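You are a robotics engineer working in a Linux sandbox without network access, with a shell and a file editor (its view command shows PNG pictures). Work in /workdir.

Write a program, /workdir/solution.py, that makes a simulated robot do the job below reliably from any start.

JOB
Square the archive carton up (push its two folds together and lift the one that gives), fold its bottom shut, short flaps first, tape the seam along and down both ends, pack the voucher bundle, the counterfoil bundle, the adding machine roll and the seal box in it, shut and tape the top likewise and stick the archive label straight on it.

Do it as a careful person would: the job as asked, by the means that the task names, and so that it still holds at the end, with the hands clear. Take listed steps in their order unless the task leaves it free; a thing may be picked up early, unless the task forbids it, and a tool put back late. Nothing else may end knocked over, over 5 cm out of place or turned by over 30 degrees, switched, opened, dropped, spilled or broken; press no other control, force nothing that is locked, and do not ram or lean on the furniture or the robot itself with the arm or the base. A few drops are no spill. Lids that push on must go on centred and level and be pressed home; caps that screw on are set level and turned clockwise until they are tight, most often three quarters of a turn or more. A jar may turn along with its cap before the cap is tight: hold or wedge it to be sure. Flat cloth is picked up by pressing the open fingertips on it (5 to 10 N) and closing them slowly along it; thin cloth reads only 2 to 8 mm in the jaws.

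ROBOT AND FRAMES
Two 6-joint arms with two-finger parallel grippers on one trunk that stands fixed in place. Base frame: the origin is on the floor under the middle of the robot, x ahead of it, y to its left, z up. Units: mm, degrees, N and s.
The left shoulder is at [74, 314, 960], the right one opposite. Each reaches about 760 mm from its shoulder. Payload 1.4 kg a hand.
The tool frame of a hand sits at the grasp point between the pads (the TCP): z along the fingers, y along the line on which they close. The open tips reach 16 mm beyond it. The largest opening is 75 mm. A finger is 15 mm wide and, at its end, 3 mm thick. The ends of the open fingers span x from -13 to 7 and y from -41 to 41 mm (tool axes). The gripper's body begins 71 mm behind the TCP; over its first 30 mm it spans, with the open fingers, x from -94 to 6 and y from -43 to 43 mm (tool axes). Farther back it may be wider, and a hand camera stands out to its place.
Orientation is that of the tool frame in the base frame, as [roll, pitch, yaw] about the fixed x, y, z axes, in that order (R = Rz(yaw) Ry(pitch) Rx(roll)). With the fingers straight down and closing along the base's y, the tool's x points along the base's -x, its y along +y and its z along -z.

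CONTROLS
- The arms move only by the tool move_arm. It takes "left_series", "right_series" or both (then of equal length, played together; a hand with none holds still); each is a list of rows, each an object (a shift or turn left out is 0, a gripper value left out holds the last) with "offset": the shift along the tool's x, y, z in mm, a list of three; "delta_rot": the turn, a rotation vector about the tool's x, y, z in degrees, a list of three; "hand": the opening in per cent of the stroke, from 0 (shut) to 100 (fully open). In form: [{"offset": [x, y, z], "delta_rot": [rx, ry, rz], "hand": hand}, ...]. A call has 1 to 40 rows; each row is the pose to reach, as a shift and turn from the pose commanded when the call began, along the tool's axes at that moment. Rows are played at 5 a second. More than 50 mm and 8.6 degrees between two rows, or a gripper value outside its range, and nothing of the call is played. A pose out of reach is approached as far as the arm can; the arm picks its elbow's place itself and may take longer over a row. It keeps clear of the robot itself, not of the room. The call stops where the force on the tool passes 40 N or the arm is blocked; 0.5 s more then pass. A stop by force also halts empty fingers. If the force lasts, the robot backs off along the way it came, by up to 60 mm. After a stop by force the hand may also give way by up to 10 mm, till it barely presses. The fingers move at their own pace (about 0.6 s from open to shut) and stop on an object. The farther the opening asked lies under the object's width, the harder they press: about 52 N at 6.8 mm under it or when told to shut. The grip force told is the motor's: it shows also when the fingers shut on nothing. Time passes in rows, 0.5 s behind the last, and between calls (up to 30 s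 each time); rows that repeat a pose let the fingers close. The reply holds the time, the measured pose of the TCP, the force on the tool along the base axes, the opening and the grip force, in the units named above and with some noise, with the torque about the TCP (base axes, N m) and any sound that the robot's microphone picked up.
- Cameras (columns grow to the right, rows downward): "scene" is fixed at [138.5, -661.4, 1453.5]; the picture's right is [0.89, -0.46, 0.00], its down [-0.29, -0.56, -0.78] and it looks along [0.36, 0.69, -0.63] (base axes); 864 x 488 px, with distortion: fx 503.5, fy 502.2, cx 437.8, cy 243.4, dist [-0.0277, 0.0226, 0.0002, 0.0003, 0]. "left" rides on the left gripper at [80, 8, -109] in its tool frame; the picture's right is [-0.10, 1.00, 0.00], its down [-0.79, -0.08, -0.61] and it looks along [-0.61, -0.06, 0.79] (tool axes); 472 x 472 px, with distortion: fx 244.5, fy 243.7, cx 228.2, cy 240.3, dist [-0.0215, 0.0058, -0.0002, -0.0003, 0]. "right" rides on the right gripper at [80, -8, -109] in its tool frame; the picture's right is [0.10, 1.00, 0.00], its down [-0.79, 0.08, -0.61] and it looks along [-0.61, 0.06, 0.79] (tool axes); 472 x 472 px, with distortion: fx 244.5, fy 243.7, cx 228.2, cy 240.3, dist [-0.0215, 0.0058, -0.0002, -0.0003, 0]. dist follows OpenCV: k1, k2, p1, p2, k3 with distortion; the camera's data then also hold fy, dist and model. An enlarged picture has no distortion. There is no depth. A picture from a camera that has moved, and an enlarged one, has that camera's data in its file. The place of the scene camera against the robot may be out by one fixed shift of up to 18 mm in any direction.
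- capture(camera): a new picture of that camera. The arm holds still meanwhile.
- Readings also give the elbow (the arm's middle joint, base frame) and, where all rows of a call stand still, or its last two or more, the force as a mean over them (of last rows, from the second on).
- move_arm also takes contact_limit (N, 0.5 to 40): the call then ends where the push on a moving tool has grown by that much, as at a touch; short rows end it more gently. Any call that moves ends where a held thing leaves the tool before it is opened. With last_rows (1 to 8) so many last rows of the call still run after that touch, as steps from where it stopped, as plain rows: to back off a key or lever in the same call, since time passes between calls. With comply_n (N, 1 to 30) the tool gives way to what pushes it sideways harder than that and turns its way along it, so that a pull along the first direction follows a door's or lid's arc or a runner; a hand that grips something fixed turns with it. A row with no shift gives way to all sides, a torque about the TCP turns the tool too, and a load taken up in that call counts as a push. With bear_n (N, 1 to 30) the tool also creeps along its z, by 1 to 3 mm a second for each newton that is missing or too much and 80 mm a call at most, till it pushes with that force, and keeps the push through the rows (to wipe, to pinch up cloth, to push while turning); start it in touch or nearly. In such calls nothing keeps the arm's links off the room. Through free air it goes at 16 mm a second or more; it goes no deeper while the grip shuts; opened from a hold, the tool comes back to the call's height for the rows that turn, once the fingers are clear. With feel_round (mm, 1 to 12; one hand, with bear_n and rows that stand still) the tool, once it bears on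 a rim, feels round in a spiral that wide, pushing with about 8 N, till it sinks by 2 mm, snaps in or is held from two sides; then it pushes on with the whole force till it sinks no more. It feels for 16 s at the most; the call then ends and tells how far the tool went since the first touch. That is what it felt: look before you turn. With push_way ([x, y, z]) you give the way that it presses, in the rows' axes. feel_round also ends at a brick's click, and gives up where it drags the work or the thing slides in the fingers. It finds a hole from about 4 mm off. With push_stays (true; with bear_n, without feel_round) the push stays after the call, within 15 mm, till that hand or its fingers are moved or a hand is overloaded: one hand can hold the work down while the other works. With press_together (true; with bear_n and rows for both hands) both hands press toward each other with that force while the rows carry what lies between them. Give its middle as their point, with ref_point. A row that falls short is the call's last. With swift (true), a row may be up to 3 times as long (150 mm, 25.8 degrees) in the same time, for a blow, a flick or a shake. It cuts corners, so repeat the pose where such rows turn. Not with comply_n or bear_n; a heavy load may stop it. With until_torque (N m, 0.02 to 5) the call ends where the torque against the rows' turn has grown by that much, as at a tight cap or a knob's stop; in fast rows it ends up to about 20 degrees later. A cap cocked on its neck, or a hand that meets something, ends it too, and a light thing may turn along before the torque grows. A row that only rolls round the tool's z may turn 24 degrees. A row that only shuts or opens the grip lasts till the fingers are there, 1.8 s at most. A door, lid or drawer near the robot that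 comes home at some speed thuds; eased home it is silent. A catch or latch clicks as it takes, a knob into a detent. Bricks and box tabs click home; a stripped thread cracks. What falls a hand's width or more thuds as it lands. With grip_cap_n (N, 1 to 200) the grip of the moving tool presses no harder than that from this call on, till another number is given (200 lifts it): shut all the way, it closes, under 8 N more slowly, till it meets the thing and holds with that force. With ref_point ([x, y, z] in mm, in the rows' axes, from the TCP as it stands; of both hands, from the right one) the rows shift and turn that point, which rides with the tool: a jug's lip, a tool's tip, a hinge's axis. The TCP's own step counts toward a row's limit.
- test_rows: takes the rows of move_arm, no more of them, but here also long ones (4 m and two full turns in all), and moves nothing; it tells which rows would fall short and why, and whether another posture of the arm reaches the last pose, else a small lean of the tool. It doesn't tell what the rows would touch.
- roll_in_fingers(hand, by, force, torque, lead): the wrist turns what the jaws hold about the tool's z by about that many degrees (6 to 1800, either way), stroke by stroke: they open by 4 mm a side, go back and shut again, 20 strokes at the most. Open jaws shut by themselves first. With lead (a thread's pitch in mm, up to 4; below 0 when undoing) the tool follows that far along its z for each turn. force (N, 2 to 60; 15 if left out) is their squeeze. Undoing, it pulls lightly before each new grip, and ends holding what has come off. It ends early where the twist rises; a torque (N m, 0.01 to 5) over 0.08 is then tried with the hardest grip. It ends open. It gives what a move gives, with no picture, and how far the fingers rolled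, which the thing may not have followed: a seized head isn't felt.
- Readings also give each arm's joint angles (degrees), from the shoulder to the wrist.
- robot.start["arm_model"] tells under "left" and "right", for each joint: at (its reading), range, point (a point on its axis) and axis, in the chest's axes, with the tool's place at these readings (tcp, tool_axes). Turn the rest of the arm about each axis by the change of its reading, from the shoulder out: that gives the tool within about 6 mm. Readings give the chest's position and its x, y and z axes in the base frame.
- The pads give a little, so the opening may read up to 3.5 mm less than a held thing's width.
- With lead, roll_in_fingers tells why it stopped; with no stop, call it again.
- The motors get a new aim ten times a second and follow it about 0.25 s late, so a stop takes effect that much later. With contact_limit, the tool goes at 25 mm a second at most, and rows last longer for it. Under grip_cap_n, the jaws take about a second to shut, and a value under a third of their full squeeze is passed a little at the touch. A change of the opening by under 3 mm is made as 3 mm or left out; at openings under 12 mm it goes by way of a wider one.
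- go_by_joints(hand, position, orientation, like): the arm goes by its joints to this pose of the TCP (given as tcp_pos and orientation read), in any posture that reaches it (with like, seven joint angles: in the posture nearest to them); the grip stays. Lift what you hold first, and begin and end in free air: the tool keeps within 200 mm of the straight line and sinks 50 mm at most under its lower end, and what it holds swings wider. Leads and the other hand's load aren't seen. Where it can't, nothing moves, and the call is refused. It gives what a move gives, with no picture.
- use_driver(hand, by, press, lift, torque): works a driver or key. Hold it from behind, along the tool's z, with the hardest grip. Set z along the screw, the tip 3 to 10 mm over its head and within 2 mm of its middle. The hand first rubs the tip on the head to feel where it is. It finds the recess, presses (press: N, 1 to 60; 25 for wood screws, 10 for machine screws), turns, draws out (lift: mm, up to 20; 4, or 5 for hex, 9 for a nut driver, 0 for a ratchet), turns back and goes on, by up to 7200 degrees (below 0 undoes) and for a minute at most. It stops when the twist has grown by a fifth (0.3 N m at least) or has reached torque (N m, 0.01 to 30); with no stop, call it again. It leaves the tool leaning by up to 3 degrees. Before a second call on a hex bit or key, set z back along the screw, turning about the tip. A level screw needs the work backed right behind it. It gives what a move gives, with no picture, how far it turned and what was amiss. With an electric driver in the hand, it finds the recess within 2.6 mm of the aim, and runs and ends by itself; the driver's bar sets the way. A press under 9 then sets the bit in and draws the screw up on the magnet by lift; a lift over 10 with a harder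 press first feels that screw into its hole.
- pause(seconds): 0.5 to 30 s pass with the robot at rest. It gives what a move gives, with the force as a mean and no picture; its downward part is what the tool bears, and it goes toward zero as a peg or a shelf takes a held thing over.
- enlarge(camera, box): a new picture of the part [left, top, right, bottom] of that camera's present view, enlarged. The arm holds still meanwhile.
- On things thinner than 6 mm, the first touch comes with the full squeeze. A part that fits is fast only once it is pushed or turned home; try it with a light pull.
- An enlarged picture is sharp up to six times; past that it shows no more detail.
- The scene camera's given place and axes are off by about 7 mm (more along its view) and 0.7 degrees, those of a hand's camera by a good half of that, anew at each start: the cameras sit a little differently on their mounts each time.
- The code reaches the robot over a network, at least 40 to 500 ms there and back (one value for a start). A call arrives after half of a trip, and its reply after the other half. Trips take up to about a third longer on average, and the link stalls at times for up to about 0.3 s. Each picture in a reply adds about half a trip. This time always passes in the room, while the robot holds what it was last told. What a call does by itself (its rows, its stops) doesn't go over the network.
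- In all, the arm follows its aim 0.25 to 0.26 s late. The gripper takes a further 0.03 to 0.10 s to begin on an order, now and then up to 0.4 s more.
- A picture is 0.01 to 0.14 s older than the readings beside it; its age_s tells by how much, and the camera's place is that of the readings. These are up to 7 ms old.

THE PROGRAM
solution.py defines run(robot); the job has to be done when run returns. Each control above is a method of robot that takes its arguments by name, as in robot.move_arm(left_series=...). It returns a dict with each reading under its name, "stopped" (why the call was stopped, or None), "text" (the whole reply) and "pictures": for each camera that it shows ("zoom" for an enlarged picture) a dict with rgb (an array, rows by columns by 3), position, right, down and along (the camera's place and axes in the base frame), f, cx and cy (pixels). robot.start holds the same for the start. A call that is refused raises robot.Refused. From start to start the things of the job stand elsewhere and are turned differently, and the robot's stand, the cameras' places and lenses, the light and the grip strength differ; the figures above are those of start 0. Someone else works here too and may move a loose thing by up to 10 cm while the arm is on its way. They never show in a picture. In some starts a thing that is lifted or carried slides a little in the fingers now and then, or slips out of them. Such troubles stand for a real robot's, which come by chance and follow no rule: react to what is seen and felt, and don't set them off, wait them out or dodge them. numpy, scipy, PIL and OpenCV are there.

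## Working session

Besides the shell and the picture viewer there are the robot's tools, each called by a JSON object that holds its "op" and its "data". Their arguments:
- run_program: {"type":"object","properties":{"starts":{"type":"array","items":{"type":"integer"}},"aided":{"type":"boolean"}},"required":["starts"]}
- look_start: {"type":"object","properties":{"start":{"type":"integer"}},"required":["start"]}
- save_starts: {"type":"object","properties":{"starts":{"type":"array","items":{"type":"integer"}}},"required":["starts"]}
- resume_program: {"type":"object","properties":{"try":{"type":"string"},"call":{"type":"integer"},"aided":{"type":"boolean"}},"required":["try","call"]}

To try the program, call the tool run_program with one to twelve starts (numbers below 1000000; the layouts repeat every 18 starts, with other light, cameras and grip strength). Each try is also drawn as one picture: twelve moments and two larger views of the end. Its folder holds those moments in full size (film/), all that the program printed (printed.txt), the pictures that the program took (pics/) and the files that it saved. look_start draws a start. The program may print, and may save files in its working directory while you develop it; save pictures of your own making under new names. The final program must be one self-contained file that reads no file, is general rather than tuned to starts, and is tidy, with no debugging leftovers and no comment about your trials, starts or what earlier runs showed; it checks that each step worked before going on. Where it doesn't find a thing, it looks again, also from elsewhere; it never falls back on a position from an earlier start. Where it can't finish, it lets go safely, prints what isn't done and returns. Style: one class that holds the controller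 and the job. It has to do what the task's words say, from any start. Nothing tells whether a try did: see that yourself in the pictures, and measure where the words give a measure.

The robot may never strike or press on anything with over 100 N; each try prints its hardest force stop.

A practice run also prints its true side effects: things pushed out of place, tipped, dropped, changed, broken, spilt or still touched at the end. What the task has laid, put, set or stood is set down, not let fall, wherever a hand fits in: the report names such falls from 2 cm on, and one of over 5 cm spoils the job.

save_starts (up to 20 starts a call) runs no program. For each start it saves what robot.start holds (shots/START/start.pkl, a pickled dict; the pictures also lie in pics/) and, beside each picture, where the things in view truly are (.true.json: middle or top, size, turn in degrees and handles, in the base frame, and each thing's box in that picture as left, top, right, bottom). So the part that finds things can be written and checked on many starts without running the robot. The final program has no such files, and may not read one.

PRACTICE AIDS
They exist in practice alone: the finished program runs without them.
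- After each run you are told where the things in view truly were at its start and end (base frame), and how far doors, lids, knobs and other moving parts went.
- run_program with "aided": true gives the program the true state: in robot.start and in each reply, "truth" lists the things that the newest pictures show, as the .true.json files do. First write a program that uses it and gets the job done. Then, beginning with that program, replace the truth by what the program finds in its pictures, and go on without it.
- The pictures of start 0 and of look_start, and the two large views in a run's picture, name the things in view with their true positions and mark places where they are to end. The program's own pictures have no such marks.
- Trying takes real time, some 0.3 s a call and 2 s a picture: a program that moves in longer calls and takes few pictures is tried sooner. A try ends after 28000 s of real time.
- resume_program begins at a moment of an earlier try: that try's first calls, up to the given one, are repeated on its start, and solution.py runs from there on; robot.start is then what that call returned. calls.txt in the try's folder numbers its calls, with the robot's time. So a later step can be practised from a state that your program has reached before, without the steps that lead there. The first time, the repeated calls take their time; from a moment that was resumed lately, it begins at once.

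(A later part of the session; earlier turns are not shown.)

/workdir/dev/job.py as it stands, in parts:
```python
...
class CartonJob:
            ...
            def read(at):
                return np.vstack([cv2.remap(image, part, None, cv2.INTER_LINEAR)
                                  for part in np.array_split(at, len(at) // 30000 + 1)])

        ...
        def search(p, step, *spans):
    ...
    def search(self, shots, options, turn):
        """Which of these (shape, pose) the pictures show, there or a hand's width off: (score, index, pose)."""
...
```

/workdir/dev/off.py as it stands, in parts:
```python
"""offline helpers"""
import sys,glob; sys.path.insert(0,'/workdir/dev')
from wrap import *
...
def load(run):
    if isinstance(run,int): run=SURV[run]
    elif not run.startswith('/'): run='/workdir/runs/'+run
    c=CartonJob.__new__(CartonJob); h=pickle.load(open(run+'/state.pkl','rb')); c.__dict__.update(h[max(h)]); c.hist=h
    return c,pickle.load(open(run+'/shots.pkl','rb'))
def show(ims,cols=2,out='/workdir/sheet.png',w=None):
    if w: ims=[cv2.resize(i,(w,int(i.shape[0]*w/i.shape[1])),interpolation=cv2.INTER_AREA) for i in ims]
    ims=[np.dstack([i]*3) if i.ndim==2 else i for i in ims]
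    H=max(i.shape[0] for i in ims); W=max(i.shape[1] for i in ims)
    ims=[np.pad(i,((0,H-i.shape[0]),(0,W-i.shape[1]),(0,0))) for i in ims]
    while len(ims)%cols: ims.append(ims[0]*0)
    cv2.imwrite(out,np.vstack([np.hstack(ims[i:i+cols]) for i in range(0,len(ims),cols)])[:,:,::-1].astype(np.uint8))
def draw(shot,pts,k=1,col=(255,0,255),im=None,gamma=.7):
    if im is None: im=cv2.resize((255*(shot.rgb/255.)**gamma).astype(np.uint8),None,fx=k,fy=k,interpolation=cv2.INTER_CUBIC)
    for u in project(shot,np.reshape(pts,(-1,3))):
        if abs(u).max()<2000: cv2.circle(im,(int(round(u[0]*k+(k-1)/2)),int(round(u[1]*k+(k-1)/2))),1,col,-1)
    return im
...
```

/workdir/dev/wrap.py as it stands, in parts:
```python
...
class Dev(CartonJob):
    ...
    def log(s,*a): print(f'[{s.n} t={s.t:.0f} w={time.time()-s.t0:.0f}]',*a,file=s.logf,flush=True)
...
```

{"op": "run_program", "data": {"starts": [36,38,40,43,45,51,49,53], "aided": true}}

```text
start 36: the program ran to its end; ended at 535 s after 303 calls; force stops 1, the hardest at 40 N; side effects: none; picture: runs/084_start36/film.png
truly, at the start (base frame, mm): archive carton middle [497.0, 49.0, 752.0], turned -114.0 degrees; voucher bundle middle [445.0, 283.0, 776.0], turned -93.0 degrees; archive carton inside top [461.0, 65.0, 828.0], turned -114.0 degrees; counterfoil bundle middle [643.0, 273.0, 774.0], turned -93.0 degrees; adding machine roll middle [546.0, 322.0, 781.0], turned -93.0 degrees; seal box middle [542.0, 234.0, 777.0], turned -93.0 degrees; archive label middle [403.0, -369.0, 837.0], turned -90.0 degrees; archive carton back bottom flap middle [359.0, -53.0, 761.0], turned to 0.0 degrees (shut 90.0, open 0.0); archive carton right bottom flap middle [348.0, -87.0, 754.0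], turned to -0.0 degrees (shut 90.0, open 0.0); archive carton back wall middle [435.0, -88.0, 761.0], turned to 178.0 degrees (shut 90.0, open 0.0); archive carton back top flap middle [512.0, -123.0, 761.0], turned to 0.0 degrees (shut 90.0, open 0.0); archive carton front bottom flap middle [421.0, 83.0, 752.0], turned to 0.0 degrees (shut 90.0, open 0.0); archive carton left bottom flap middle [439.0, 114.0, 758.0], turned to 0.0 degrees (shut 90.0, open 0.0); archive carton left wall middle [512.0, 80.0, 758.0], turned to 2.0 degrees (shut 90.0, open 0.0); label feeder middle [429.0, -369.0, 799.0], turned -90.0 degrees; goods board middle [547.0, 278.0, 764.0], turned -93.0 degrees
truly, at the end (base frame, mm): archive carton middle [505.0, -32.0, 797.0], turned -90.0 degrees; voucher bundle middle [456.0, -19.0, 771.0], turned -90.0 degrees; counterfoil bundle middle [646.0, 237.0, 774.0], turned -86.0 degrees; adding machine roll middle [546.0, 322.0, 781.0], turned -93.0 degrees; seal box middle [538.0, 232.0, 777.0], turned -91.0 degrees; archive label middle [403.0, -369.0, 837.0], turned -90.0 degrees; goods board middle [547.0, 278.0, 764.0], turned -93.0 degrees; label feeder middle [429.0, -369.0, 799.0], turned -90.0 degrees; index card middle [760.0, 320.0, 751.0], turned -87.0 degrees; archive carton left top flap middle [429.0, 78.0, 877.0], turned to -1.5 degrees (shut 90.0, open 0.0); tape board middle [485.0, -439.0, 764.0], turned -90.0 degrees; archive carton right top flap middle [428.0, -147.0, 877.0], turned to -0.0 degrees (shut 90.0, open 0.0); archive carton left wall middle [429.0, 77.0, 797.0], turned to 87.4 degrees (shut 90.0, open 0.0); red tape gun middle [552.0, -443.0, 791.0], turned -90.0 degrees; archive carton right wall middle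 [428.0, -147.0, 797.0], turned to 87.4 degrees (shut 90.0, open 0.0); rubber stamp middle [860.0, 330.0, 789.0], turned -85.0 degrees
truly, parts that move: archive carton back bottom flap turns from 90 (shut) to 0 (open) degrees: 0 at the start, -7.5 to 90.3 on the way, 90.3 at the end; archive carton right bottom flap turns from 90 (shut) to 0 (open) degrees: -0 at the start, -0 to 161.9 on the way, 90 at the end; archive carton back wall turns from 90 (shut) to 0 (open) degrees: 178 at the start, 45 to 178 on the way, 92.6 at the end; archive carton back top flap turns from 90 (shut) to 0 (open) degrees: 0 at the start, 0 to 2 on the way, 1.3 at the end; archive carton front bottom flap turns from 90 (shut) to 0 (open) degrees: 0 at the start, 0 to 90.4 on the way, 90.2 at the end; archive carton left bottom flap turns from 90 (shut) to 0 (open) degrees: 0 at the start, 0 to 161.5 on the way, 90 at the end; archive carton left wall turns from 90 (shut) to 0 (open) degrees: 2 at the start, 2 to 135 on the way, 87.4 at the end; archive carton right top flap turns from 90 (shut) to 0 (open) degrees: -0 at the start, -0 to -0 on the way, -0 at the end
Trouble: stopped in row 4 (left hand): the held thing left the tool; the commanded pose is now the measured one
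Trouble: stopped in row 11 (left hand): the arm was blocked; the commanded pose is now the measured one
Trouble: stopped in row 11 (left hand): the arm was blocked; the commanded pose is now the measured one
Trouble: stopped in row 4 (left hand): the force on the tool passed its limit at 40 N (the readings are from after the stop); the commanded pose is now the measured one
Trouble: the fingers missed the counterfoil bundle
FAIL in pack RuntimeError('the counterfoil bundle is not packed')

start 38: the program ran to its end; ended at 584 s after 342 calls; force stops 0; side effects: none; picture: runs/084_start38/film.png
truly, at the start (base frame, mm): archive carton middle [495.0, 0.0, 752.0], turned -84.0 degrees; voucher bundle middle [424.0, 219.0, 776.0], turned -88.0 degrees; archive carton inside top [456.0, -4.0, 828.0], turned -84.0 degrees; counterfoil bundle middle [622.0, 226.0, 774.0], turned -88.0 degrees; adding machine roll middle [522.0, 267.0, 781.0], turned -88.0 degrees; seal box middle [525.0, 179.0, 777.0], turned -88.0 degrees; archive label middle [442.0, -396.0, 837.0], turned -90.0 degrees; archive carton front bottom flap middle [412.0, -9.0, 752.0], turned to 0.0 degrees (shut 90.0, open 0.0); archive carton left bottom flap middle [412.0, 27.0, 758.0], turned to 0.0 degrees (shut 90.0, open 0.0); archive carton back bottom flap middle [427.0, -158.0, 761.0], turned to 0.0 degrees (shut 90.0, open 0.0); archive carton right bottom flap middle [434.0, -192.0, 754.0], turned to -0.0 degrees (shut 90.0, open 0.0); archive carton left wall middle [492.0, 35.0, 758.0], turned to 2.0 degrees (shut 90.0, open 0.0); archive carton back wall middle [510.0, -149.0, 761.0], turned to 178.0 degrees (shut 90.0, open 0.0); archive carton right wall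 middle [514.0, -184.0, 754.0], turned to 2.0 degrees (shut 90.0, open 0.0); archive carton left top flap middle [571.0, 43.0, 758.0], turned to 0.0 degrees (shut 90.0, open 0.0); archive carton front top flap middle [579.0, 8.0, 752.0], turned to 0.0 degrees (shut 90.0, open 0.0)
truly, at the end (base frame, mm): archive carton middle [411.0, -6.0, 871.0], turned -90.0 degrees; voucher bundle middle [424.0, 220.0, 776.0], turned -88.0 degrees; archive carton inside top [488.0, -6.0, 911.0], turned -90.0 degrees; counterfoil bundle middle [622.0, 226.0, 774.0], turned -88.0 degrees; archive label middle [442.0, -396.0, 837.0], turned -90.0 degrees; archive carton left bottom flap middle [487.0, 65.0, 912.0], turned to 91.1 degrees (shut 90.0, open 0.0); archive carton right bottom flap middle [489.0, -83.0, 913.0], turned to 90.9 degrees (shut 90.0, open 0.0); archive carton left wall middle [488.0, 103.0, 871.0], turned to 87.4 degrees (shut 90.0, open 0.0); archive carton right wall middle [488.0, -121.0, 871.0], turned to 87.4 degrees (shut 90.0, open 0.0); archive carton front bottom flap middle [449.0, -6.0, 917.0], turned to 90.3 degrees (shut 90.0, open 0.0); archive carton back bottom flap middle [527.0, -12.0, 917.0], turned to 90.3 degrees (shut 90.0, open 0.0); archive carton left top flap middle [488.0, 103.0, 792.0], turned to 0.0 degrees (shut 90.0, open 0.0); archive carton right top flap middle [488.0, -121.0, 792.0], turned to -0.0 degrees (shut 90.0, open 0.0); archive carton back wall middle [565.0, -12.0, 871.0], turned to 92.6 degrees (shut 90.0, open 0.0); archive carton front top flap middle [411.0, -6.0, 788.0], turned to 0.1 degrees (shut 90.0, open 0.0); goods board middle [526.0, 223.0, 764.0], turned -88.0 degrees
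truly, parts that move: archive carton front bottom flap turns from 90 (shut) to 0 (open) degrees: 0 at the start, 0 to 90.4 on the way, 90.3 at the end; archive carton left bottom flap turns from 90 (shut) to 0 (open) degrees: 0 at the start, 0 to 162.9 on the way, 91.1 at the end; archive carton back bottom flap turns from 90 (shut) to 0 (open) degrees: 0 at the start, -6.6 to 90.3 on the way, 90.3 at the end; archive carton right bottom flap turns from 90 (shut) to 0 (open) degrees: -0 at the start, -0 to 162 on the way, 90.9 at the end; archive carton left wall turns from 90 (shut) to 0 (open) degrees: 2 at the start, 2 to 135 on the way, 87.4 at the end; archive carton back wall turns from 90 (shut) to 0 (open) degrees: 178 at the start, 45 to 178 on the way, 92.6 at the end; archive carton right wall turns from 90 (shut) to 0 (open) degrees: 2 at the start, 2 to 135 on the way, 87.4 at the end; archive carton left top flap turns from 90 (shut) to 0 (open) degrees: 0 at the start, 0 to 0 on the way, 0 at the end
FAIL in tape_bottom RuntimeError('the tape does not cover the seam')

start 40: the program ran to its end; ended at 620 s after 349 calls; force stops 0; side effects: none; picture: runs/084_start40/film.png
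truly, at the start (base frame, mm): archive carton middle [530.0, 140.0, 752.0], turned -90.0 degrees; voucher bundle middle [443.0, 370.0, 776.0], turned -90.0 degrees; archive carton inside top [490.0, 140.0, 828.0], turned -90.0 degrees; counterfoil bundle middle [641.0, 370.0, 774.0], turned -90.0 degrees; adding machine roll middle [542.0, 414.0, 781.0], turned -90.0 degrees; seal box middle [542.0, 326.0, 777.0], turned -90.0 degrees; archive label middle [463.0, -250.0, 837.0], turned -90.0 degrees; archive carton back bottom flap middle [446.0, -10.0, 761.0], turned to 0.0 degrees (shut 90.0, open 0.0); archive carton right bottom flap middle [450.0, -45.0, 754.0], turned to -0.0 degrees (shut 90.0, open 0.0); archive carton front bottom flap middle [446.0, 140.0, 752.0], turned to 0.0 degrees (shut 90.0, open 0.0); archive carton back wall middle [530.0, -10.0, 761.0], turned to 178.0 degrees (shut 90.0, open 0.0); archive carton left bottom flap middle [450.0, 175.0, 758.0], turned to 0.0 degrees (shut 90.0, open 0.0); label feeder middle [489.0, -250.0, 799.0], turned -90.0 degrees; archive carton left wall middle [530.0, 175.0, 758.0], turned to 2.0 degrees (shut 90.0, open 0.0); archive carton back top flap middle [614.0, -10.0, 761.0], turned to 0.0 degrees (shut 90.0, open 0.0); stationery drawer middle [514.0, 100.0, 637.0], slid to 0.0 (shut 0.0, open 270.0)
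truly, at the end (base frame, mm): archive carton middle [479.0, 24.0, 871.0], turned -91.0 degrees; voucher bundle middle [443.0, 370.0, 776.0], turned -90.0 degrees; archive carton inside top [555.0, 22.0, 911.0], turned -91.0 degrees; counterfoil bundle middle [641.0, 370.0, 774.0], turned -90.0 degrees; adding machine roll middle [542.0, 414.0, 781.0], turned -90.0 degrees; seal box middle [542.0, 326.0, 777.0], turned -90.0 degrees; archive label middle [459.0, -250.0, 837.0], turned -91.0 degrees; archive carton right bottom flap middle [555.0, -55.0, 913.0], turned to 90.0 degrees (shut 90.0, open 0.0); archive carton left bottom flap middle [555.0, 92.0, 912.0], turned to 91.4 degrees (shut 90.0, open 0.0); archive carton right wall middle [553.0, -93.0, 871.0], turned to 87.4 degrees (shut 90.0, open 0.0); archive carton left wall middle [558.0, 130.0, 871.0], turned to 87.4 degrees (shut 90.0, open 0.0); archive carton front bottom flap middle [517.0, 23.0, 917.0], turned to 90.3 degrees (shut 90.0, open 0.0); archive carton back bottom flap middle [594.0, 14.0, 917.0], turned to 90.3 degrees (shut 90.0, open 0.0); archive carton right top flap middle [553.0, -93.0, 792.0], turned to -0.0 degrees (shut 90.0, open 0.0); archive carton left top flap middle [558.0, 130.0, 792.0], turned to -0.0 degrees (shut 90.0, open 0.0); label feeder middle [485.0, -250.0, 799.0], turned -91.0 degrees
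truly, parts that move: archive carton back bottom flap turns from 90 (shut) to 0 (open) degrees: 0 at the start, -6.1 to 90.3 on the way, 90.3 at the end; archive carton right bottom flap turns from 90 (shut) to 0 (open) degrees: -0 at the start, -0 to 159.8 on the way, 90 at the end; archive carton front bottom flap turns from 90 (shut) to 0 (open) degrees: 0 at the start, 0 to 90.4 on the way, 90.3 at the end; archive carton back wall turns from 90 (shut) to 0 (open) degrees: 178 at the start, 45 to 178 on the way, 92.6 at the end; archive carton left bottom flap turns from 90 (shut) to 0 (open) degrees: 0 at the start, 0 to 164.2 on the way, 91.4 at the end; archive carton left wall turns from 90 (shut) to 0 (open) degrees: 2 at the start, 2 to 135 on the way, 87.4 at the end; archive carton back top flap turns from 90 (shut) to 0 (open) degrees: 0 at the start, 0 to 5.2 on the way, 0.8 at the end; stationery drawer slides from 0 (shut) to 270 (open) mm: 0 at the start, 0 to 0 on the way, 0 at the end
Trouble: stopped in row 4 (right hand): the arm was blocked; the commanded pose is now the measured one
Trouble: stopped in row 3 (right hand): the arm was blocked; the commanded pose is now the measured one
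FAIL in tape_bottom RuntimeError('the tape does not cover the seam')

start 43: the program ran to its end; ended at 1018 s after 493 calls; force stops 0; side effects: none; picture: runs/084_start43/film.png
truly, at the start (base frame, mm): archive carton middle [431.0, 0.0, 752.0], turned -85.0 degrees; voucher bundle middle [439.0, 308.0, 776.0], turned -100.0 degrees; archive carton inside top [392.0, -4.0, 828.0], turned -85.0 degrees; counterfoil bundle middle [634.0, 274.0, 774.0], turned -100.0 degrees; adding machine roll middle [544.0, 334.0, 781.0], turned -100.0 degrees; seal box middle [528.0, 248.0, 777.0], turned -100.0 degrees; archive label middle [405.0, -364.0, 837.0], turned -88.0 degrees; label feeder middle [431.0, -363.0, 799.0], turned -88.0 degrees; tape board middle [489.0, -432.0, 764.0], turned -88.0 degrees; archive carton left bottom flap middle [348.0, 27.0, 758.0], turned to 0.0 degrees (shut 90.0, open 0.0); archive carton left wall middle [428.0, 35.0, 758.0], turned to 2.0 degrees (shut 90.0, open 0.0); goods board middle [539.0, 291.0, 764.0], turned -100.0 degrees; archive carton right bottom flap middle [369.0, -192.0, 754.0], turned to -0.0 degrees (shut 90.0, open 0.0); red tape gun middle [553.0, -431.0, 791.0], turned -88.0 degrees; archive carton front bottom flap middle [348.0, -8.0, 752.0], turned to 0.0 degrees (shut 90.0, open 0.0); archive carton back bottom flap middle [362.0, -157.0, 761.0], turned to 0.0 degrees (shut 90.0, open 0.0)
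truly, at the end (base frame, mm): archive carton middle [534.0, -26.0, 797.0], turned -91.0 degrees; archive label middle [454.0, -20.0, 845.0], turned -1.0 degrees; label feeder middle [431.0, -363.0, 799.0], turned -88.0 degrees; tape board middle [489.0, -432.0, 764.0], turned -88.0 degrees; red tape gun middle [553.0, -442.0, 791.0], turned -91.0 degrees; goods board middle [539.0, 291.0, 764.0], turned -100.0 degrees; archive carton right wall middle [456.0, -140.0, 797.0], turned to 87.5 degrees (shut 90.0, open 0.0); archive carton right top flap middle [455.0, -101.0, 839.0], turned to 90.2 degrees (shut 90.0, open 0.0); archive carton left wall middle [459.0, 84.0, 797.0], turned to 87.5 degrees (shut 90.0, open 0.0); archive carton left top flap middle [460.0, 46.0, 839.0], turned to 89.9 degrees (shut 90.0, open 0.0); archive carton back top flap middle [419.0, -30.0, 843.0], turned to 90.2 degrees (shut 90.0, open 0.0); archive carton back wall middle [381.0, -30.0, 797.0], turned to 92.5 degrees (shut 90.0, open 0.0); archive carton front top flap middle [496.0, -25.0, 843.0], turned to 90.1 degrees (shut 90.0, open 0.0)
truly, parts that move: archive carton left bottom flap turns from 90 (shut) to 0 (open) degrees: 0 at the start, 0 to 163.7 on the way, 89.7 at the end; archive carton left wall turns from 90 (shut) to 0 (open) degrees: 2 at the start, 2 to 135 on the way, 87.5 at the end; archive carton right bottom flap turns from 90 (shut) to 0 (open) degrees: -0 at the start, -0 to 163.3 on the way, 89.7 at the end; archive carton front bottom flap turns from 90 (shut) to 0 (open) degrees: 0 at the start, 0 to 90.4 on the way, 90 at the end; archive carton back bottom flap turns from 90 (shut) to 0 (open) degrees: 0 at the start, -6.6 to 90.5 on the way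, 90 at the end; archive carton back wall turns from 90 (shut) to 0 (open) degrees: 178 at the start, 45 to 178 on the way, 92.5 at the end; archive carton right wall turns from 90 (shut) to 0 (open) degrees: 2 at the start, 2 to 135 on the way, 87.5 at the end; archive carton back top flap turns from 90 (shut) to 0 (open) degrees: 0 at the start, 0 to 90.3 on the way, 90.2 at the end
Trouble: the fingers missed the adding machine roll

start 45: the program ran to its end; ended at 695 s after 343 calls; force stops 0; side effects: none; picture: runs/084_start45/film.png
truly, at the start (base frame, mm): archive carton middle [482.0, 27.0, 752.0], turned -82.0 degrees; voucher bundle middle [595.0, 279.0, 776.0], turned 76.0 degrees; archive carton inside top [443.0, 21.0, 828.0], turned -82.0 degrees; counterfoil bundle middle [404.0, 328.0, 774.0], turned 76.0 degrees; adding machine roll middle [488.0, 261.0, 781.0], turned 76.0 degrees; seal box middle [510.0, 346.0, 777.0], turned 76.0 degrees; archive label middle [413.0, -350.0, 837.0], turned -90.0 degrees; archive carton back bottom flap middle [421.0, -134.0, 761.0], turned to 0.0 degrees (shut 90.0, open 0.0); archive carton front bottom flap middle [399.0, 14.0, 752.0], turned to 0.0 degrees (shut 90.0, open 0.0); archive carton left bottom flap middle [398.0, 50.0, 758.0], turned to 0.0 degrees (shut 90.0, open 0.0); archive carton right bottom flap middle [430.0, -168.0, 754.0], turned to -0.0 degrees (shut 90.0, open 0.0); archive carton back wall middle [504.0, -122.0, 761.0], turned to 178.0 degrees (shut 90.0, open 0.0); archive carton left wall middle [477.0, 61.0, 758.0], turned to 2.0 degrees (shut 90.0, open 0.0); archive carton right wall middle [509.0, -157.0, 754.0], turned to 2.0 degrees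 (shut 90.0, open 0.0); label feeder middle [439.0, -350.0, 799.0], turned -90.0 degrees; archive carton back top flap middle [587.0, -109.0, 761.0], turned to 0.0 degrees (shut 90.0, open 0.0)
truly, at the end (base frame, mm): archive carton middle [393.0, -24.0, 871.0], turned -91.0 degrees; voucher bundle middle [595.0, 279.0, 776.0], turned 76.0 degrees; archive carton inside top [470.0, -25.0, 911.0], turned -91.0 degrees; counterfoil bundle middle [404.0, 328.0, 774.0], turned 76.0 degrees; adding machine roll middle [488.0, 261.0, 781.0], turned 76.0 degrees; seal box middle [510.0, 346.0, 777.0], turned 76.0 degrees; archive label middle [413.0, -350.0, 837.0], turned -90.0 degrees; archive carton right bottom flap middle [470.0, -102.0, 912.0], turned to 91.2 degrees (shut 90.0, open 0.0); archive carton left bottom flap middle [470.0, 45.0, 913.0], turned to 90.1 degrees (shut 90.0, open 0.0); archive carton right wall middle [467.0, -140.0, 871.0], turned to 87.4 degrees (shut 90.0, open 0.0); archive carton left wall middle [472.0, 83.0, 871.0], turned to 87.4 degrees (shut 90.0, open 0.0); archive carton front bottom flap middle [431.0, -25.0, 917.0], turned to 90.3 degrees (shut 90.0, open 0.0); archive carton back bottom flap middle [508.0, -33.0, 917.0], turned to 90.3 degrees (shut 90.0, open 0.0); archive carton right top flap middle [467.0, -140.0, 792.0], turned to -0.0 degrees (shut 90.0, open 0.0); archive carton left top flap middle [472.0, 83.0, 792.0], turned to 0.0 degrees (shut 90.0, open 0.0); archive carton back wall middle [546.0, -34.0, 871.0], turned to 92.6 degrees (shut 90.0, open 0.0)
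truly, parts that move: archive carton back bottom flap turns from 90 (shut) to 0 (open) degrees: 0 at the start, -7.7 to 90.4 on the way, 90.3 at the end; archive carton front bottom flap turns from 90 (shut) to 0 (open) degrees: 0 at the start, 0 to 90.4 on the way, 90.3 at the end; archive carton left bottom flap turns from 90 (shut) to 0 (open) degrees: 0 at the start, 0 to 159.8 on the way, 90.1 at the end; archive carton right bottom flap turns from 90 (shut) to 0 (open) degrees: -0 at the start, -0 to 161.7 on the way, 91.2 at the end; archive carton back wall turns from 90 (shut) to 0 (open) degrees: 178 at the start, 45 to 178 on the way, 92.6 at the end; archive carton left wall turns from 90 (shut) to 0 (open) degrees: 2 at the start, 2 to 135 on the way, 87.4 at the end; archive carton right wall turns from 90 (shut) to 0 (open) degrees: 2 at the start, 2 to 135 on the way, 87.4 at the end; archive carton back top flap turns from 90 (shut) to 0 (open) degrees: 0 at the start, -1 to 1.6 on the way, 0.6 at the end
FAIL in tape_bottom RuntimeError('the tape does not cover the seam')

start 51: the program ran to its end; ended at 631 s after 356 calls; force stops 0; side effects: none; picture: runs/084_start51/film.png
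truly, at the start (base frame, mm): archive carton middle [500.0, 95.0, 752.0], turned -71.0 degrees; voucher bundle middle [469.0, 326.0, 776.0], turned -93.0 degrees; archive carton inside top [462.0, 82.0, 828.0], turned -71.0 degrees; counterfoil bundle middle [666.0, 316.0, 774.0], turned -93.0 degrees; adding machine roll middle [570.0, 365.0, 781.0], turned -93.0 degrees; seal box middle [565.0, 277.0, 777.0], turned -93.0 degrees; archive label middle [443.0, -292.0, 837.0], turned -91.0 degrees; archive carton front bottom flap middle [421.0, 67.0, 752.0], turned to 0.0 degrees (shut 90.0, open 0.0); archive carton left bottom flap middle [413.0, 102.0, 758.0], turned to 0.0 degrees (shut 90.0, open 0.0); archive carton back bottom flap middle [469.0, -74.0, 761.0], turned to 0.0 degrees (shut 90.0, open 0.0); archive carton right bottom flap middle [484.0, -106.0, 754.0], turned to -0.0 degrees (shut 90.0, open 0.0); archive carton left wall middle [488.0, 128.0, 758.0], turned to 2.0 degrees (shut 90.0, open 0.0); archive carton back wall middle [549.0, -47.0, 761.0], turned to 178.0 degrees (shut 90.0, open 0.0); label feeder middle [469.0, -292.0, 799.0], turned -91.0 degrees; archive carton left top flap middle [564.0, 154.0, 758.0], turned to 0.0 degrees (shut 90.0, open 0.0); archive carton front top flap middle [579.0, 122.0, 752.0], turned to 0.0 degrees (shut 90.0, open 0.0)
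truly, at the end (base frame, mm): archive carton middle [404.0, 0.0, 871.0], turned -92.0 degrees; voucher bundle middle [469.0, 326.0, 776.0], turned -93.0 degrees; archive carton inside top [481.0, -2.0, 911.0], turned -92.0 degrees; counterfoil bundle middle [666.0, 316.0, 774.0], turned -93.0 degrees; adding machine roll middle [570.0, 365.0, 781.0], turned -93.0 degrees; seal box middle [565.0, 278.0, 777.0], turned -93.0 degrees; archive label middle [443.0, -292.0, 837.0], turned -91.0 degrees; archive carton right bottom flap middle [480.0, -79.0, 913.0], turned to 90.6 degrees (shut 90.0, open 0.0); archive carton left bottom flap middle [481.0, 68.0, 912.0], turned to 91.1 degrees (shut 90.0, open 0.0); archive carton right wall middle [478.0, -118.0, 871.0], turned to 87.5 degrees (shut 90.0, open 0.0); archive carton left wall middle [484.0, 106.0, 871.0], turned to 87.5 degrees (shut 90.0, open 0.0); archive carton front bottom flap middle [442.0, -1.0, 917.0], turned to 90.3 degrees (shut 90.0, open 0.0); archive carton back bottom flap middle [519.0, -10.0, 917.0], turned to 90.3 degrees (shut 90.0, open 0.0); archive carton right top flap middle [478.0, -118.0, 792.0], turned to -0.0 degrees (shut 90.0, open 0.0); archive carton left top flap middle [484.0, 106.0, 792.0], turned to 0.6 degrees (shut 90.0, open 0.0); archive carton back wall middle [557.0, -11.0, 871.0], turned to 92.5 degrees (shut 90.0, open 0.0)
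truly, parts that move: archive carton front bottom flap turns from 90 (shut) to 0 (open) degrees: 0 at the start, 0 to 90.4 on the way, 90.3 at the end; archive carton left bottom flap turns from 90 (shut) to 0 (open) degrees: 0 at the start, 0 to 162.1 on the way, 91.1 at the end; archive carton back bottom flap turns from 90 (shut) to 0 (open) degrees: 0 at the start, -7.4 to 90.4 on the way, 90.3 at the end; archive carton right bottom flap turns from 90 (shut) to 0 (open) degrees: -0 at the start, -0 to 160.9 on the way, 90.6 at the end; archive carton left wall turns from 90 (shut) to 0 (open) degrees: 2 at the start, 2 to 135 on the way, 87.5 at the end; archive carton back wall turns from 90 (shut) to 0 (open) degrees: 178 at the start, 45 to 178 on the way, 92.5 at the end; archive carton left top flap turns from 90 (shut) to 0 (open) degrees: 0 at the start, 0 to 0.6 on the way, 0.6 at the end; archive carton front top flap turns from 90 (shut) to 0 (open) degrees: 0 at the start, -0.1 to 2.1 on the way, 0.1 at the end
FAIL in tape_bottom RuntimeError('the tape does not cover the seam')

start 49: the program ran to its end; ended at 706 s after 345 calls; force stops 0; side effects: none; picture: runs/084_start49/film.png
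truly, at the start (base frame, mm): archive carton middle [393.0, -46.0, 752.0], turned -77.0 degrees; voucher bundle middle [373.0, 224.0, 776.0], turned -99.0 degrees; archive carton inside top [354.0, -55.0, 828.0], turned -77.0 degrees; counterfoil bundle middle [568.0, 192.0, 774.0], turned -99.0 degrees; adding machine roll middle [477.0, 251.0, 781.0], turned -99.0 degrees; seal box middle [463.0, 165.0, 777.0], turned -99.0 degrees; archive label middle [359.0, -476.0, 837.0], turned -92.0 degrees; archive carton front bottom flap middle [311.0, -65.0, 752.0], turned to 0.0 degrees (shut 90.0, open 0.0); archive carton left bottom flap middle [307.0, -30.0, 758.0], turned to 0.0 degrees (shut 90.0, open 0.0); archive carton back bottom flap middle [343.0, -211.0, 761.0], turned to 0.0 degrees (shut 90.0, open 0.0); archive carton left wall middle [385.0, -12.0, 758.0], turned to 2.0 degrees (shut 90.0, open 0.0); archive carton back wall middle [425.0, -193.0, 761.0], turned to 178.0 degrees (shut 90.0, open 0.0); archive carton right bottom flap middle [355.0, -244.0, 754.0], turned to -0.0 degrees (shut 90.0, open 0.0); archive carton right wall middle [433.0, -227.0, 754.0], turned to 2.0 degrees (shut 90.0, open 0.0); archive carton left top flap middle [463.0, 5.0, 758.0], turned to 0.0 degrees (shut 90.0, open 0.0); archive carton front top flap middle [475.0, -28.0, 752.0], turned to 0.0 degrees (shut 90.0, open 0.0)
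truly, at the end (base frame, mm): archive carton middle [384.0, 7.0, 871.0], turned -96.0 degrees; voucher bundle middle [373.0, 224.0, 776.0], turned -99.0 degrees; archive carton inside top [460.0, 0.0, 911.0], turned -96.0 degrees; counterfoil bundle middle [568.0, 192.0, 774.0], turned -99.0 degrees; adding machine roll middle [477.0, 251.0, 781.0], turned -99.0 degrees; archive label middle [359.0, -476.0, 837.0], turned -92.0 degrees; archive carton right bottom flap middle [454.0, -77.0, 913.0], turned to 90.2 degrees (shut 90.0, open 0.0); archive carton left bottom flap middle [465.0, 70.0, 911.0], turned to 92.8 degrees (shut 90.0, open 0.0); archive carton right wall middle [449.0, -115.0, 871.0], turned to 87.5 degrees (shut 90.0, open 0.0); archive carton left wall middle [471.0, 108.0, 871.0], turned to 87.5 degrees (shut 90.0, open 0.0); archive carton front bottom flap middle [422.0, 3.0, 917.0], turned to 90.3 degrees (shut 90.0, open 0.0); archive carton back bottom flap middle [498.0, -10.0, 917.0], turned to 90.3 degrees (shut 90.0, open 0.0); archive carton right top flap middle [449.0, -115.0, 792.0], turned to -0.0 degrees (shut 90.0, open 0.0); archive carton left top flap middle [471.0, 107.0, 792.0], turned to 0.8 degrees (shut 90.0, open 0.0); archive carton back wall middle [536.0, -14.0, 871.0], turned to 92.5 degrees (shut 90.0, open 0.0); archive carton front top flap middle [384.0, 7.0, 788.0], turned to 0.4 degrees (shut 90.0, open 0.0)
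truly, parts that move: archive carton front bottom flap turns from 90 (shut) to 0 (open) degrees: 0 at the start, -1.6 to 90.4 on the way, 90.3 at the end; archive carton left bottom flap turns from 90 (shut) to 0 (open) degrees: 0 at the start, 0 to 164.8 on the way, 92.8 at the end; archive carton back bottom flap turns from 90 (shut) to 0 (open) degrees: 0 at the start, -6.4 to 90.3 on the way, 90.3 at the end; archive carton left wall turns from 90 (shut) to 0 (open) degrees: 2 at the start, 2 to 135 on the way, 87.5 at the end; archive carton back wall turns from 90 (shut) to 0 (open) degrees: 178 at the start, 45 to 178 on the way, 92.5 at the end; archive carton right bottom flap turns from 90 (shut) to 0 (open) degrees: -0 at the start, -0 to 158.2 on the way, 90.2 at the end; archive carton right wall turns from 90 (shut) to 0 (open) degrees: 2 at the start, 2 to 135 on the way, 87.5 at the end; archive carton left top flap turns from 90 (shut) to 0 (open) degrees: 0 at the start, 0 to 0.8 on the way, 0.8 at the end
FAIL in tape_bottom RuntimeError('the tape does not cover the seam')

start 53: the program ran to its end; ended at 590 s after 343 calls; force stops 0; side effects: none; picture: runs/084_start53/film.png
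truly, at the start (base frame, mm): archive carton middle [447.0, 141.0, 752.0], turned -70.0 degrees; voucher bundle middle [389.0, 392.0, 776.0], turned -87.0 degrees; archive carton inside top [409.0, 128.0, 828.0], turned -70.0 degrees; counterfoil bundle middle [587.0, 401.0, 774.0], turned -87.0 degrees; adding machine roll middle [486.0, 441.0, 781.0], turned -87.0 degrees; seal box middle [490.0, 353.0, 777.0], turned -87.0 degrees; archive label middle [402.0, -287.0, 837.0], turned -89.0 degrees; archive carton back bottom flap middle [418.0, -28.0, 761.0], turned to 0.0 degrees (shut 90.0, open 0.0); archive carton front bottom flap middle [368.0, 113.0, 752.0], turned to 0.0 degrees (shut 90.0, open 0.0); archive carton left bottom flap middle [360.0, 147.0, 758.0], turned to 0.0 degrees (shut 90.0, open 0.0); archive carton right bottom flap middle [433.0, -60.0, 754.0], turned to -0.0 degrees (shut 90.0, open 0.0); archive carton back wall middle [497.0, 0.0, 761.0], turned to 178.0 degrees (shut 90.0, open 0.0); archive carton left wall middle [435.0, 174.0, 758.0], turned to 2.0 degrees (shut 90.0, open 0.0); archive carton right wall middle [509.0, -34.0, 754.0], turned to 2.0 degrees (shut 90.0, open 0.0); goods board middle [491.0, 397.0, 764.0], turned -87.0 degrees; archive carton back top flap middle [576.0, 28.0, 761.0], turned to 0.0 degrees (shut 90.0, open 0.0)
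truly, at the end (base frame, mm): archive carton middle [376.0, 9.0, 871.0], turned -90.0 degrees; voucher bundle middle [389.0, 392.0, 776.0], turned -87.0 degrees; archive carton inside top [453.0, 8.0, 911.0], turned -90.0 degrees; counterfoil bundle middle [587.0, 401.0, 774.0], turned -87.0 degrees; adding machine roll middle [486.0, 441.0, 781.0], turned -87.0 degrees; seal box middle [490.0, 353.0, 777.0], turned -87.0 degrees; archive label middle [402.0, -287.0, 837.0], turned -89.0 degrees; archive carton left bottom flap middle [452.0, 79.0, 912.0], turned to 91.5 degrees (shut 90.0, open 0.0); archive carton right bottom flap middle [454.0, -69.0, 913.0], turned to 90.3 degrees (shut 90.0, open 0.0); archive carton left wall middle [454.0, 117.0, 871.0], turned to 87.5 degrees (shut 90.0, open 0.0); archive carton right wall middle [452.0, -107.0, 871.0], turned to 87.5 degrees (shut 90.0, open 0.0); archive carton front bottom flap middle [414.0, 9.0, 917.0], turned to 90.3 degrees (shut 90.0, open 0.0); archive carton back bottom flap middle [491.0, 2.0, 917.0], turned to 90.3 degrees (shut 90.0, open 0.0); archive carton left top flap middle [454.0, 117.0, 792.0], turned to -0.0 degrees (shut 90.0, open 0.0); archive carton right top flap middle [452.0, -107.0, 792.0], turned to -0.0 degrees (shut 90.0, open 0.0); archive carton back wall middle [529.0, 1.0, 871.0], turned to 92.5 degrees (shut 90.0, open 0.0)
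truly, parts that move: archive carton back bottom flap turns from 90 (shut) to 0 (open) degrees: 0 at the start, -8 to 90.3 on the way, 90.3 at the end; archive carton front bottom flap turns from 90 (shut) to 0 (open) degrees: 0 at the start, 0 to 90.4 on the way, 90.3 at the end; archive carton left bottom flap turns from 90 (shut) to 0 (open) degrees: 0 at the start, 0 to 163.3 on the way, 91.5 at the end; archive carton right bottom flap turns from 90 (shut) to 0 (open) degrees: -0 at the start, -0 to 160.9 on the way, 90.3 at the end; archive carton back wall turns from 90 (shut) to 0 (open) degrees: 178 at the start, 45 to 178 on the way, 92.5 at the end; archive carton left wall turns from 90 (shut) to 0 (open) degrees: 2 at the start, 2 to 135 on the way, 87.5 at the end; archive carton right wall turns from 90 (shut) to 0 (open) degrees: 2 at the start, 2 to 135 on the way, 87.5 at the end; archive carton back top flap turns from 90 (shut) to 0 (open) degrees: 0 at the start, -0.4 to 3 on the way, 1.4 at the end
FAIL in tape_bottom RuntimeError('the tape does not cover the seam')
```

```bash
cd /workdir; for k in 36 38 40 43 45 51 49 53; do echo "== $k"; grep -hE "TAPE|TROUBLE" runs/084_start$k/log.txt | sed -E 's/ w=[0-9]+\]/]/; s/\.([] ])/\1/g; s/  +/ /g; s/RuntimeError: //; s/; the commanded pose is now the measured one//' | cut -c1-170; done; cat > /tmp/v1.py <<'E'
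import sys,re; sys.path.insert(0,'/workdir/dev')
from off import *
ims=[]
for k in (38,45,49,53):
    c,shots=load(f'084_start{k}'); n=int(re.search(r'\[(\d+) .*TAPE',open(f'/workdir/runs/084_start{k}/log.txt').read()).group(1))
    for s in [s for s in shots if n-3<s.n<=n][:2]:
        im=draw(s,np.zeros((0,3)),1)[:280]; cv2.putText(im,f'{k} {s.camera} {s.n}',(5,270),0,.6,(255,255,0),1); ims.append(im)
show(ims,4,w=472)
E
python /tmp/v1.py
```

```text
== 36
[200 t=350] TAPE True [63 48 46 44 41 42 52 45 49 40]
[228 t=412] TROUBLE stopped in row 4 (left hand): the held thing left the tool [('carry', 1284), ('move', 61), ('move', 512)]
[256 t=457] TROUBLE stopped in row 11 (left hand): the arm was blocked [('carry', 1276), ('hover', 1232), ('find', 40)]
[261 t=466] TROUBLE stopped in row 11 (left hand): the arm was blocked [('carry', 1273), ('hover', 1232), ('find', 40)]
[276 t=489] TROUBLE stopped in row 4 (left hand): the force on the tool passed its limit at 40 N (the readings are from after the stop) [('carry', 1275), ('draw_nearer', 
[301 t=532] TROUBLE the fingers missed the counterfoil bundle [('carry', 1281)]
== 38
[186 t=326] TAPE False [108 50 48 46 44 42 36 37 49 53]
[264 t=455] TAPE False [105 50 48 44 43 43 37 38 47 51]
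[342 t=583] TAPE False [103 174 47 46 44 44 36 35 49 55]
== 40
[187 t=347] TAPE False [108 50 48 46 42 43 42 39 45 42]
[241 t=440] TROUBLE stopped in row 4 (right hand): the arm was blocked [('lay_tape', 1379), ('roll', 1336), ('move', 61)]
[268 t=484] TAPE False [123 50 49 46 43 43 46 44 45 42]
[322 t=575] TROUBLE stopped in row 3 (right hand): the arm was blocked [('lay_tape', 1376), ('roll', 1336), ('move', 61)]
[349 t=620] TAPE False [121 49 46 44 42 44 52 46 45 42]
== 43
[187 t=387] TAPE False [89 52 49 45 43 45 41 41 57 51]
[264 t=541] TAPE True [69 52 48 45 43 43 47 45 61 56]
[318 t=677] TROUBLE the fingers missed the adding machine roll [('carry', 1281)]
[460 t=952] TAPE True [53 50 48 44 44 41 43 46 41 36]
== 45
[187 t=386] TAPE False [169 57 53 82 98 100 48 41 99 100]
[265 t=539] TAPE False [173 58 54 50 44 44 47 36 46 42]
[343 t=694] TAPE False [172 57 54 49 45 45 48 35 45 41]
== 51
[199 t=363] TAPE False [170 59 55 51 45 41 65 52 44 38]
[277 t=496] TAPE False [167 58 54 51 45 40 66 53 45 44]
[356 t=630] TAPE False [170 58 54 50 44 41 64 51 45 39]
== 49
[188 t=392] TAPE False [165 53 48 45 45 44 59 48 47 49]
[267 t=549] TAPE False [165 51 49 45 46 45 61 50 48 49]
[345 t=704] TAPE False [167 50 50 45 45 44 58 49 47 48]
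== 53
[187 t=330] TAPE False [146 48 46 45 41 41 48 45 50 46]
[265 t=461] TAPE False [171 47 46 44 42 40 46 41 48 45]
[343 t=590] TAPE False [158 47 45 43 41 39 48 42 46 43]
```

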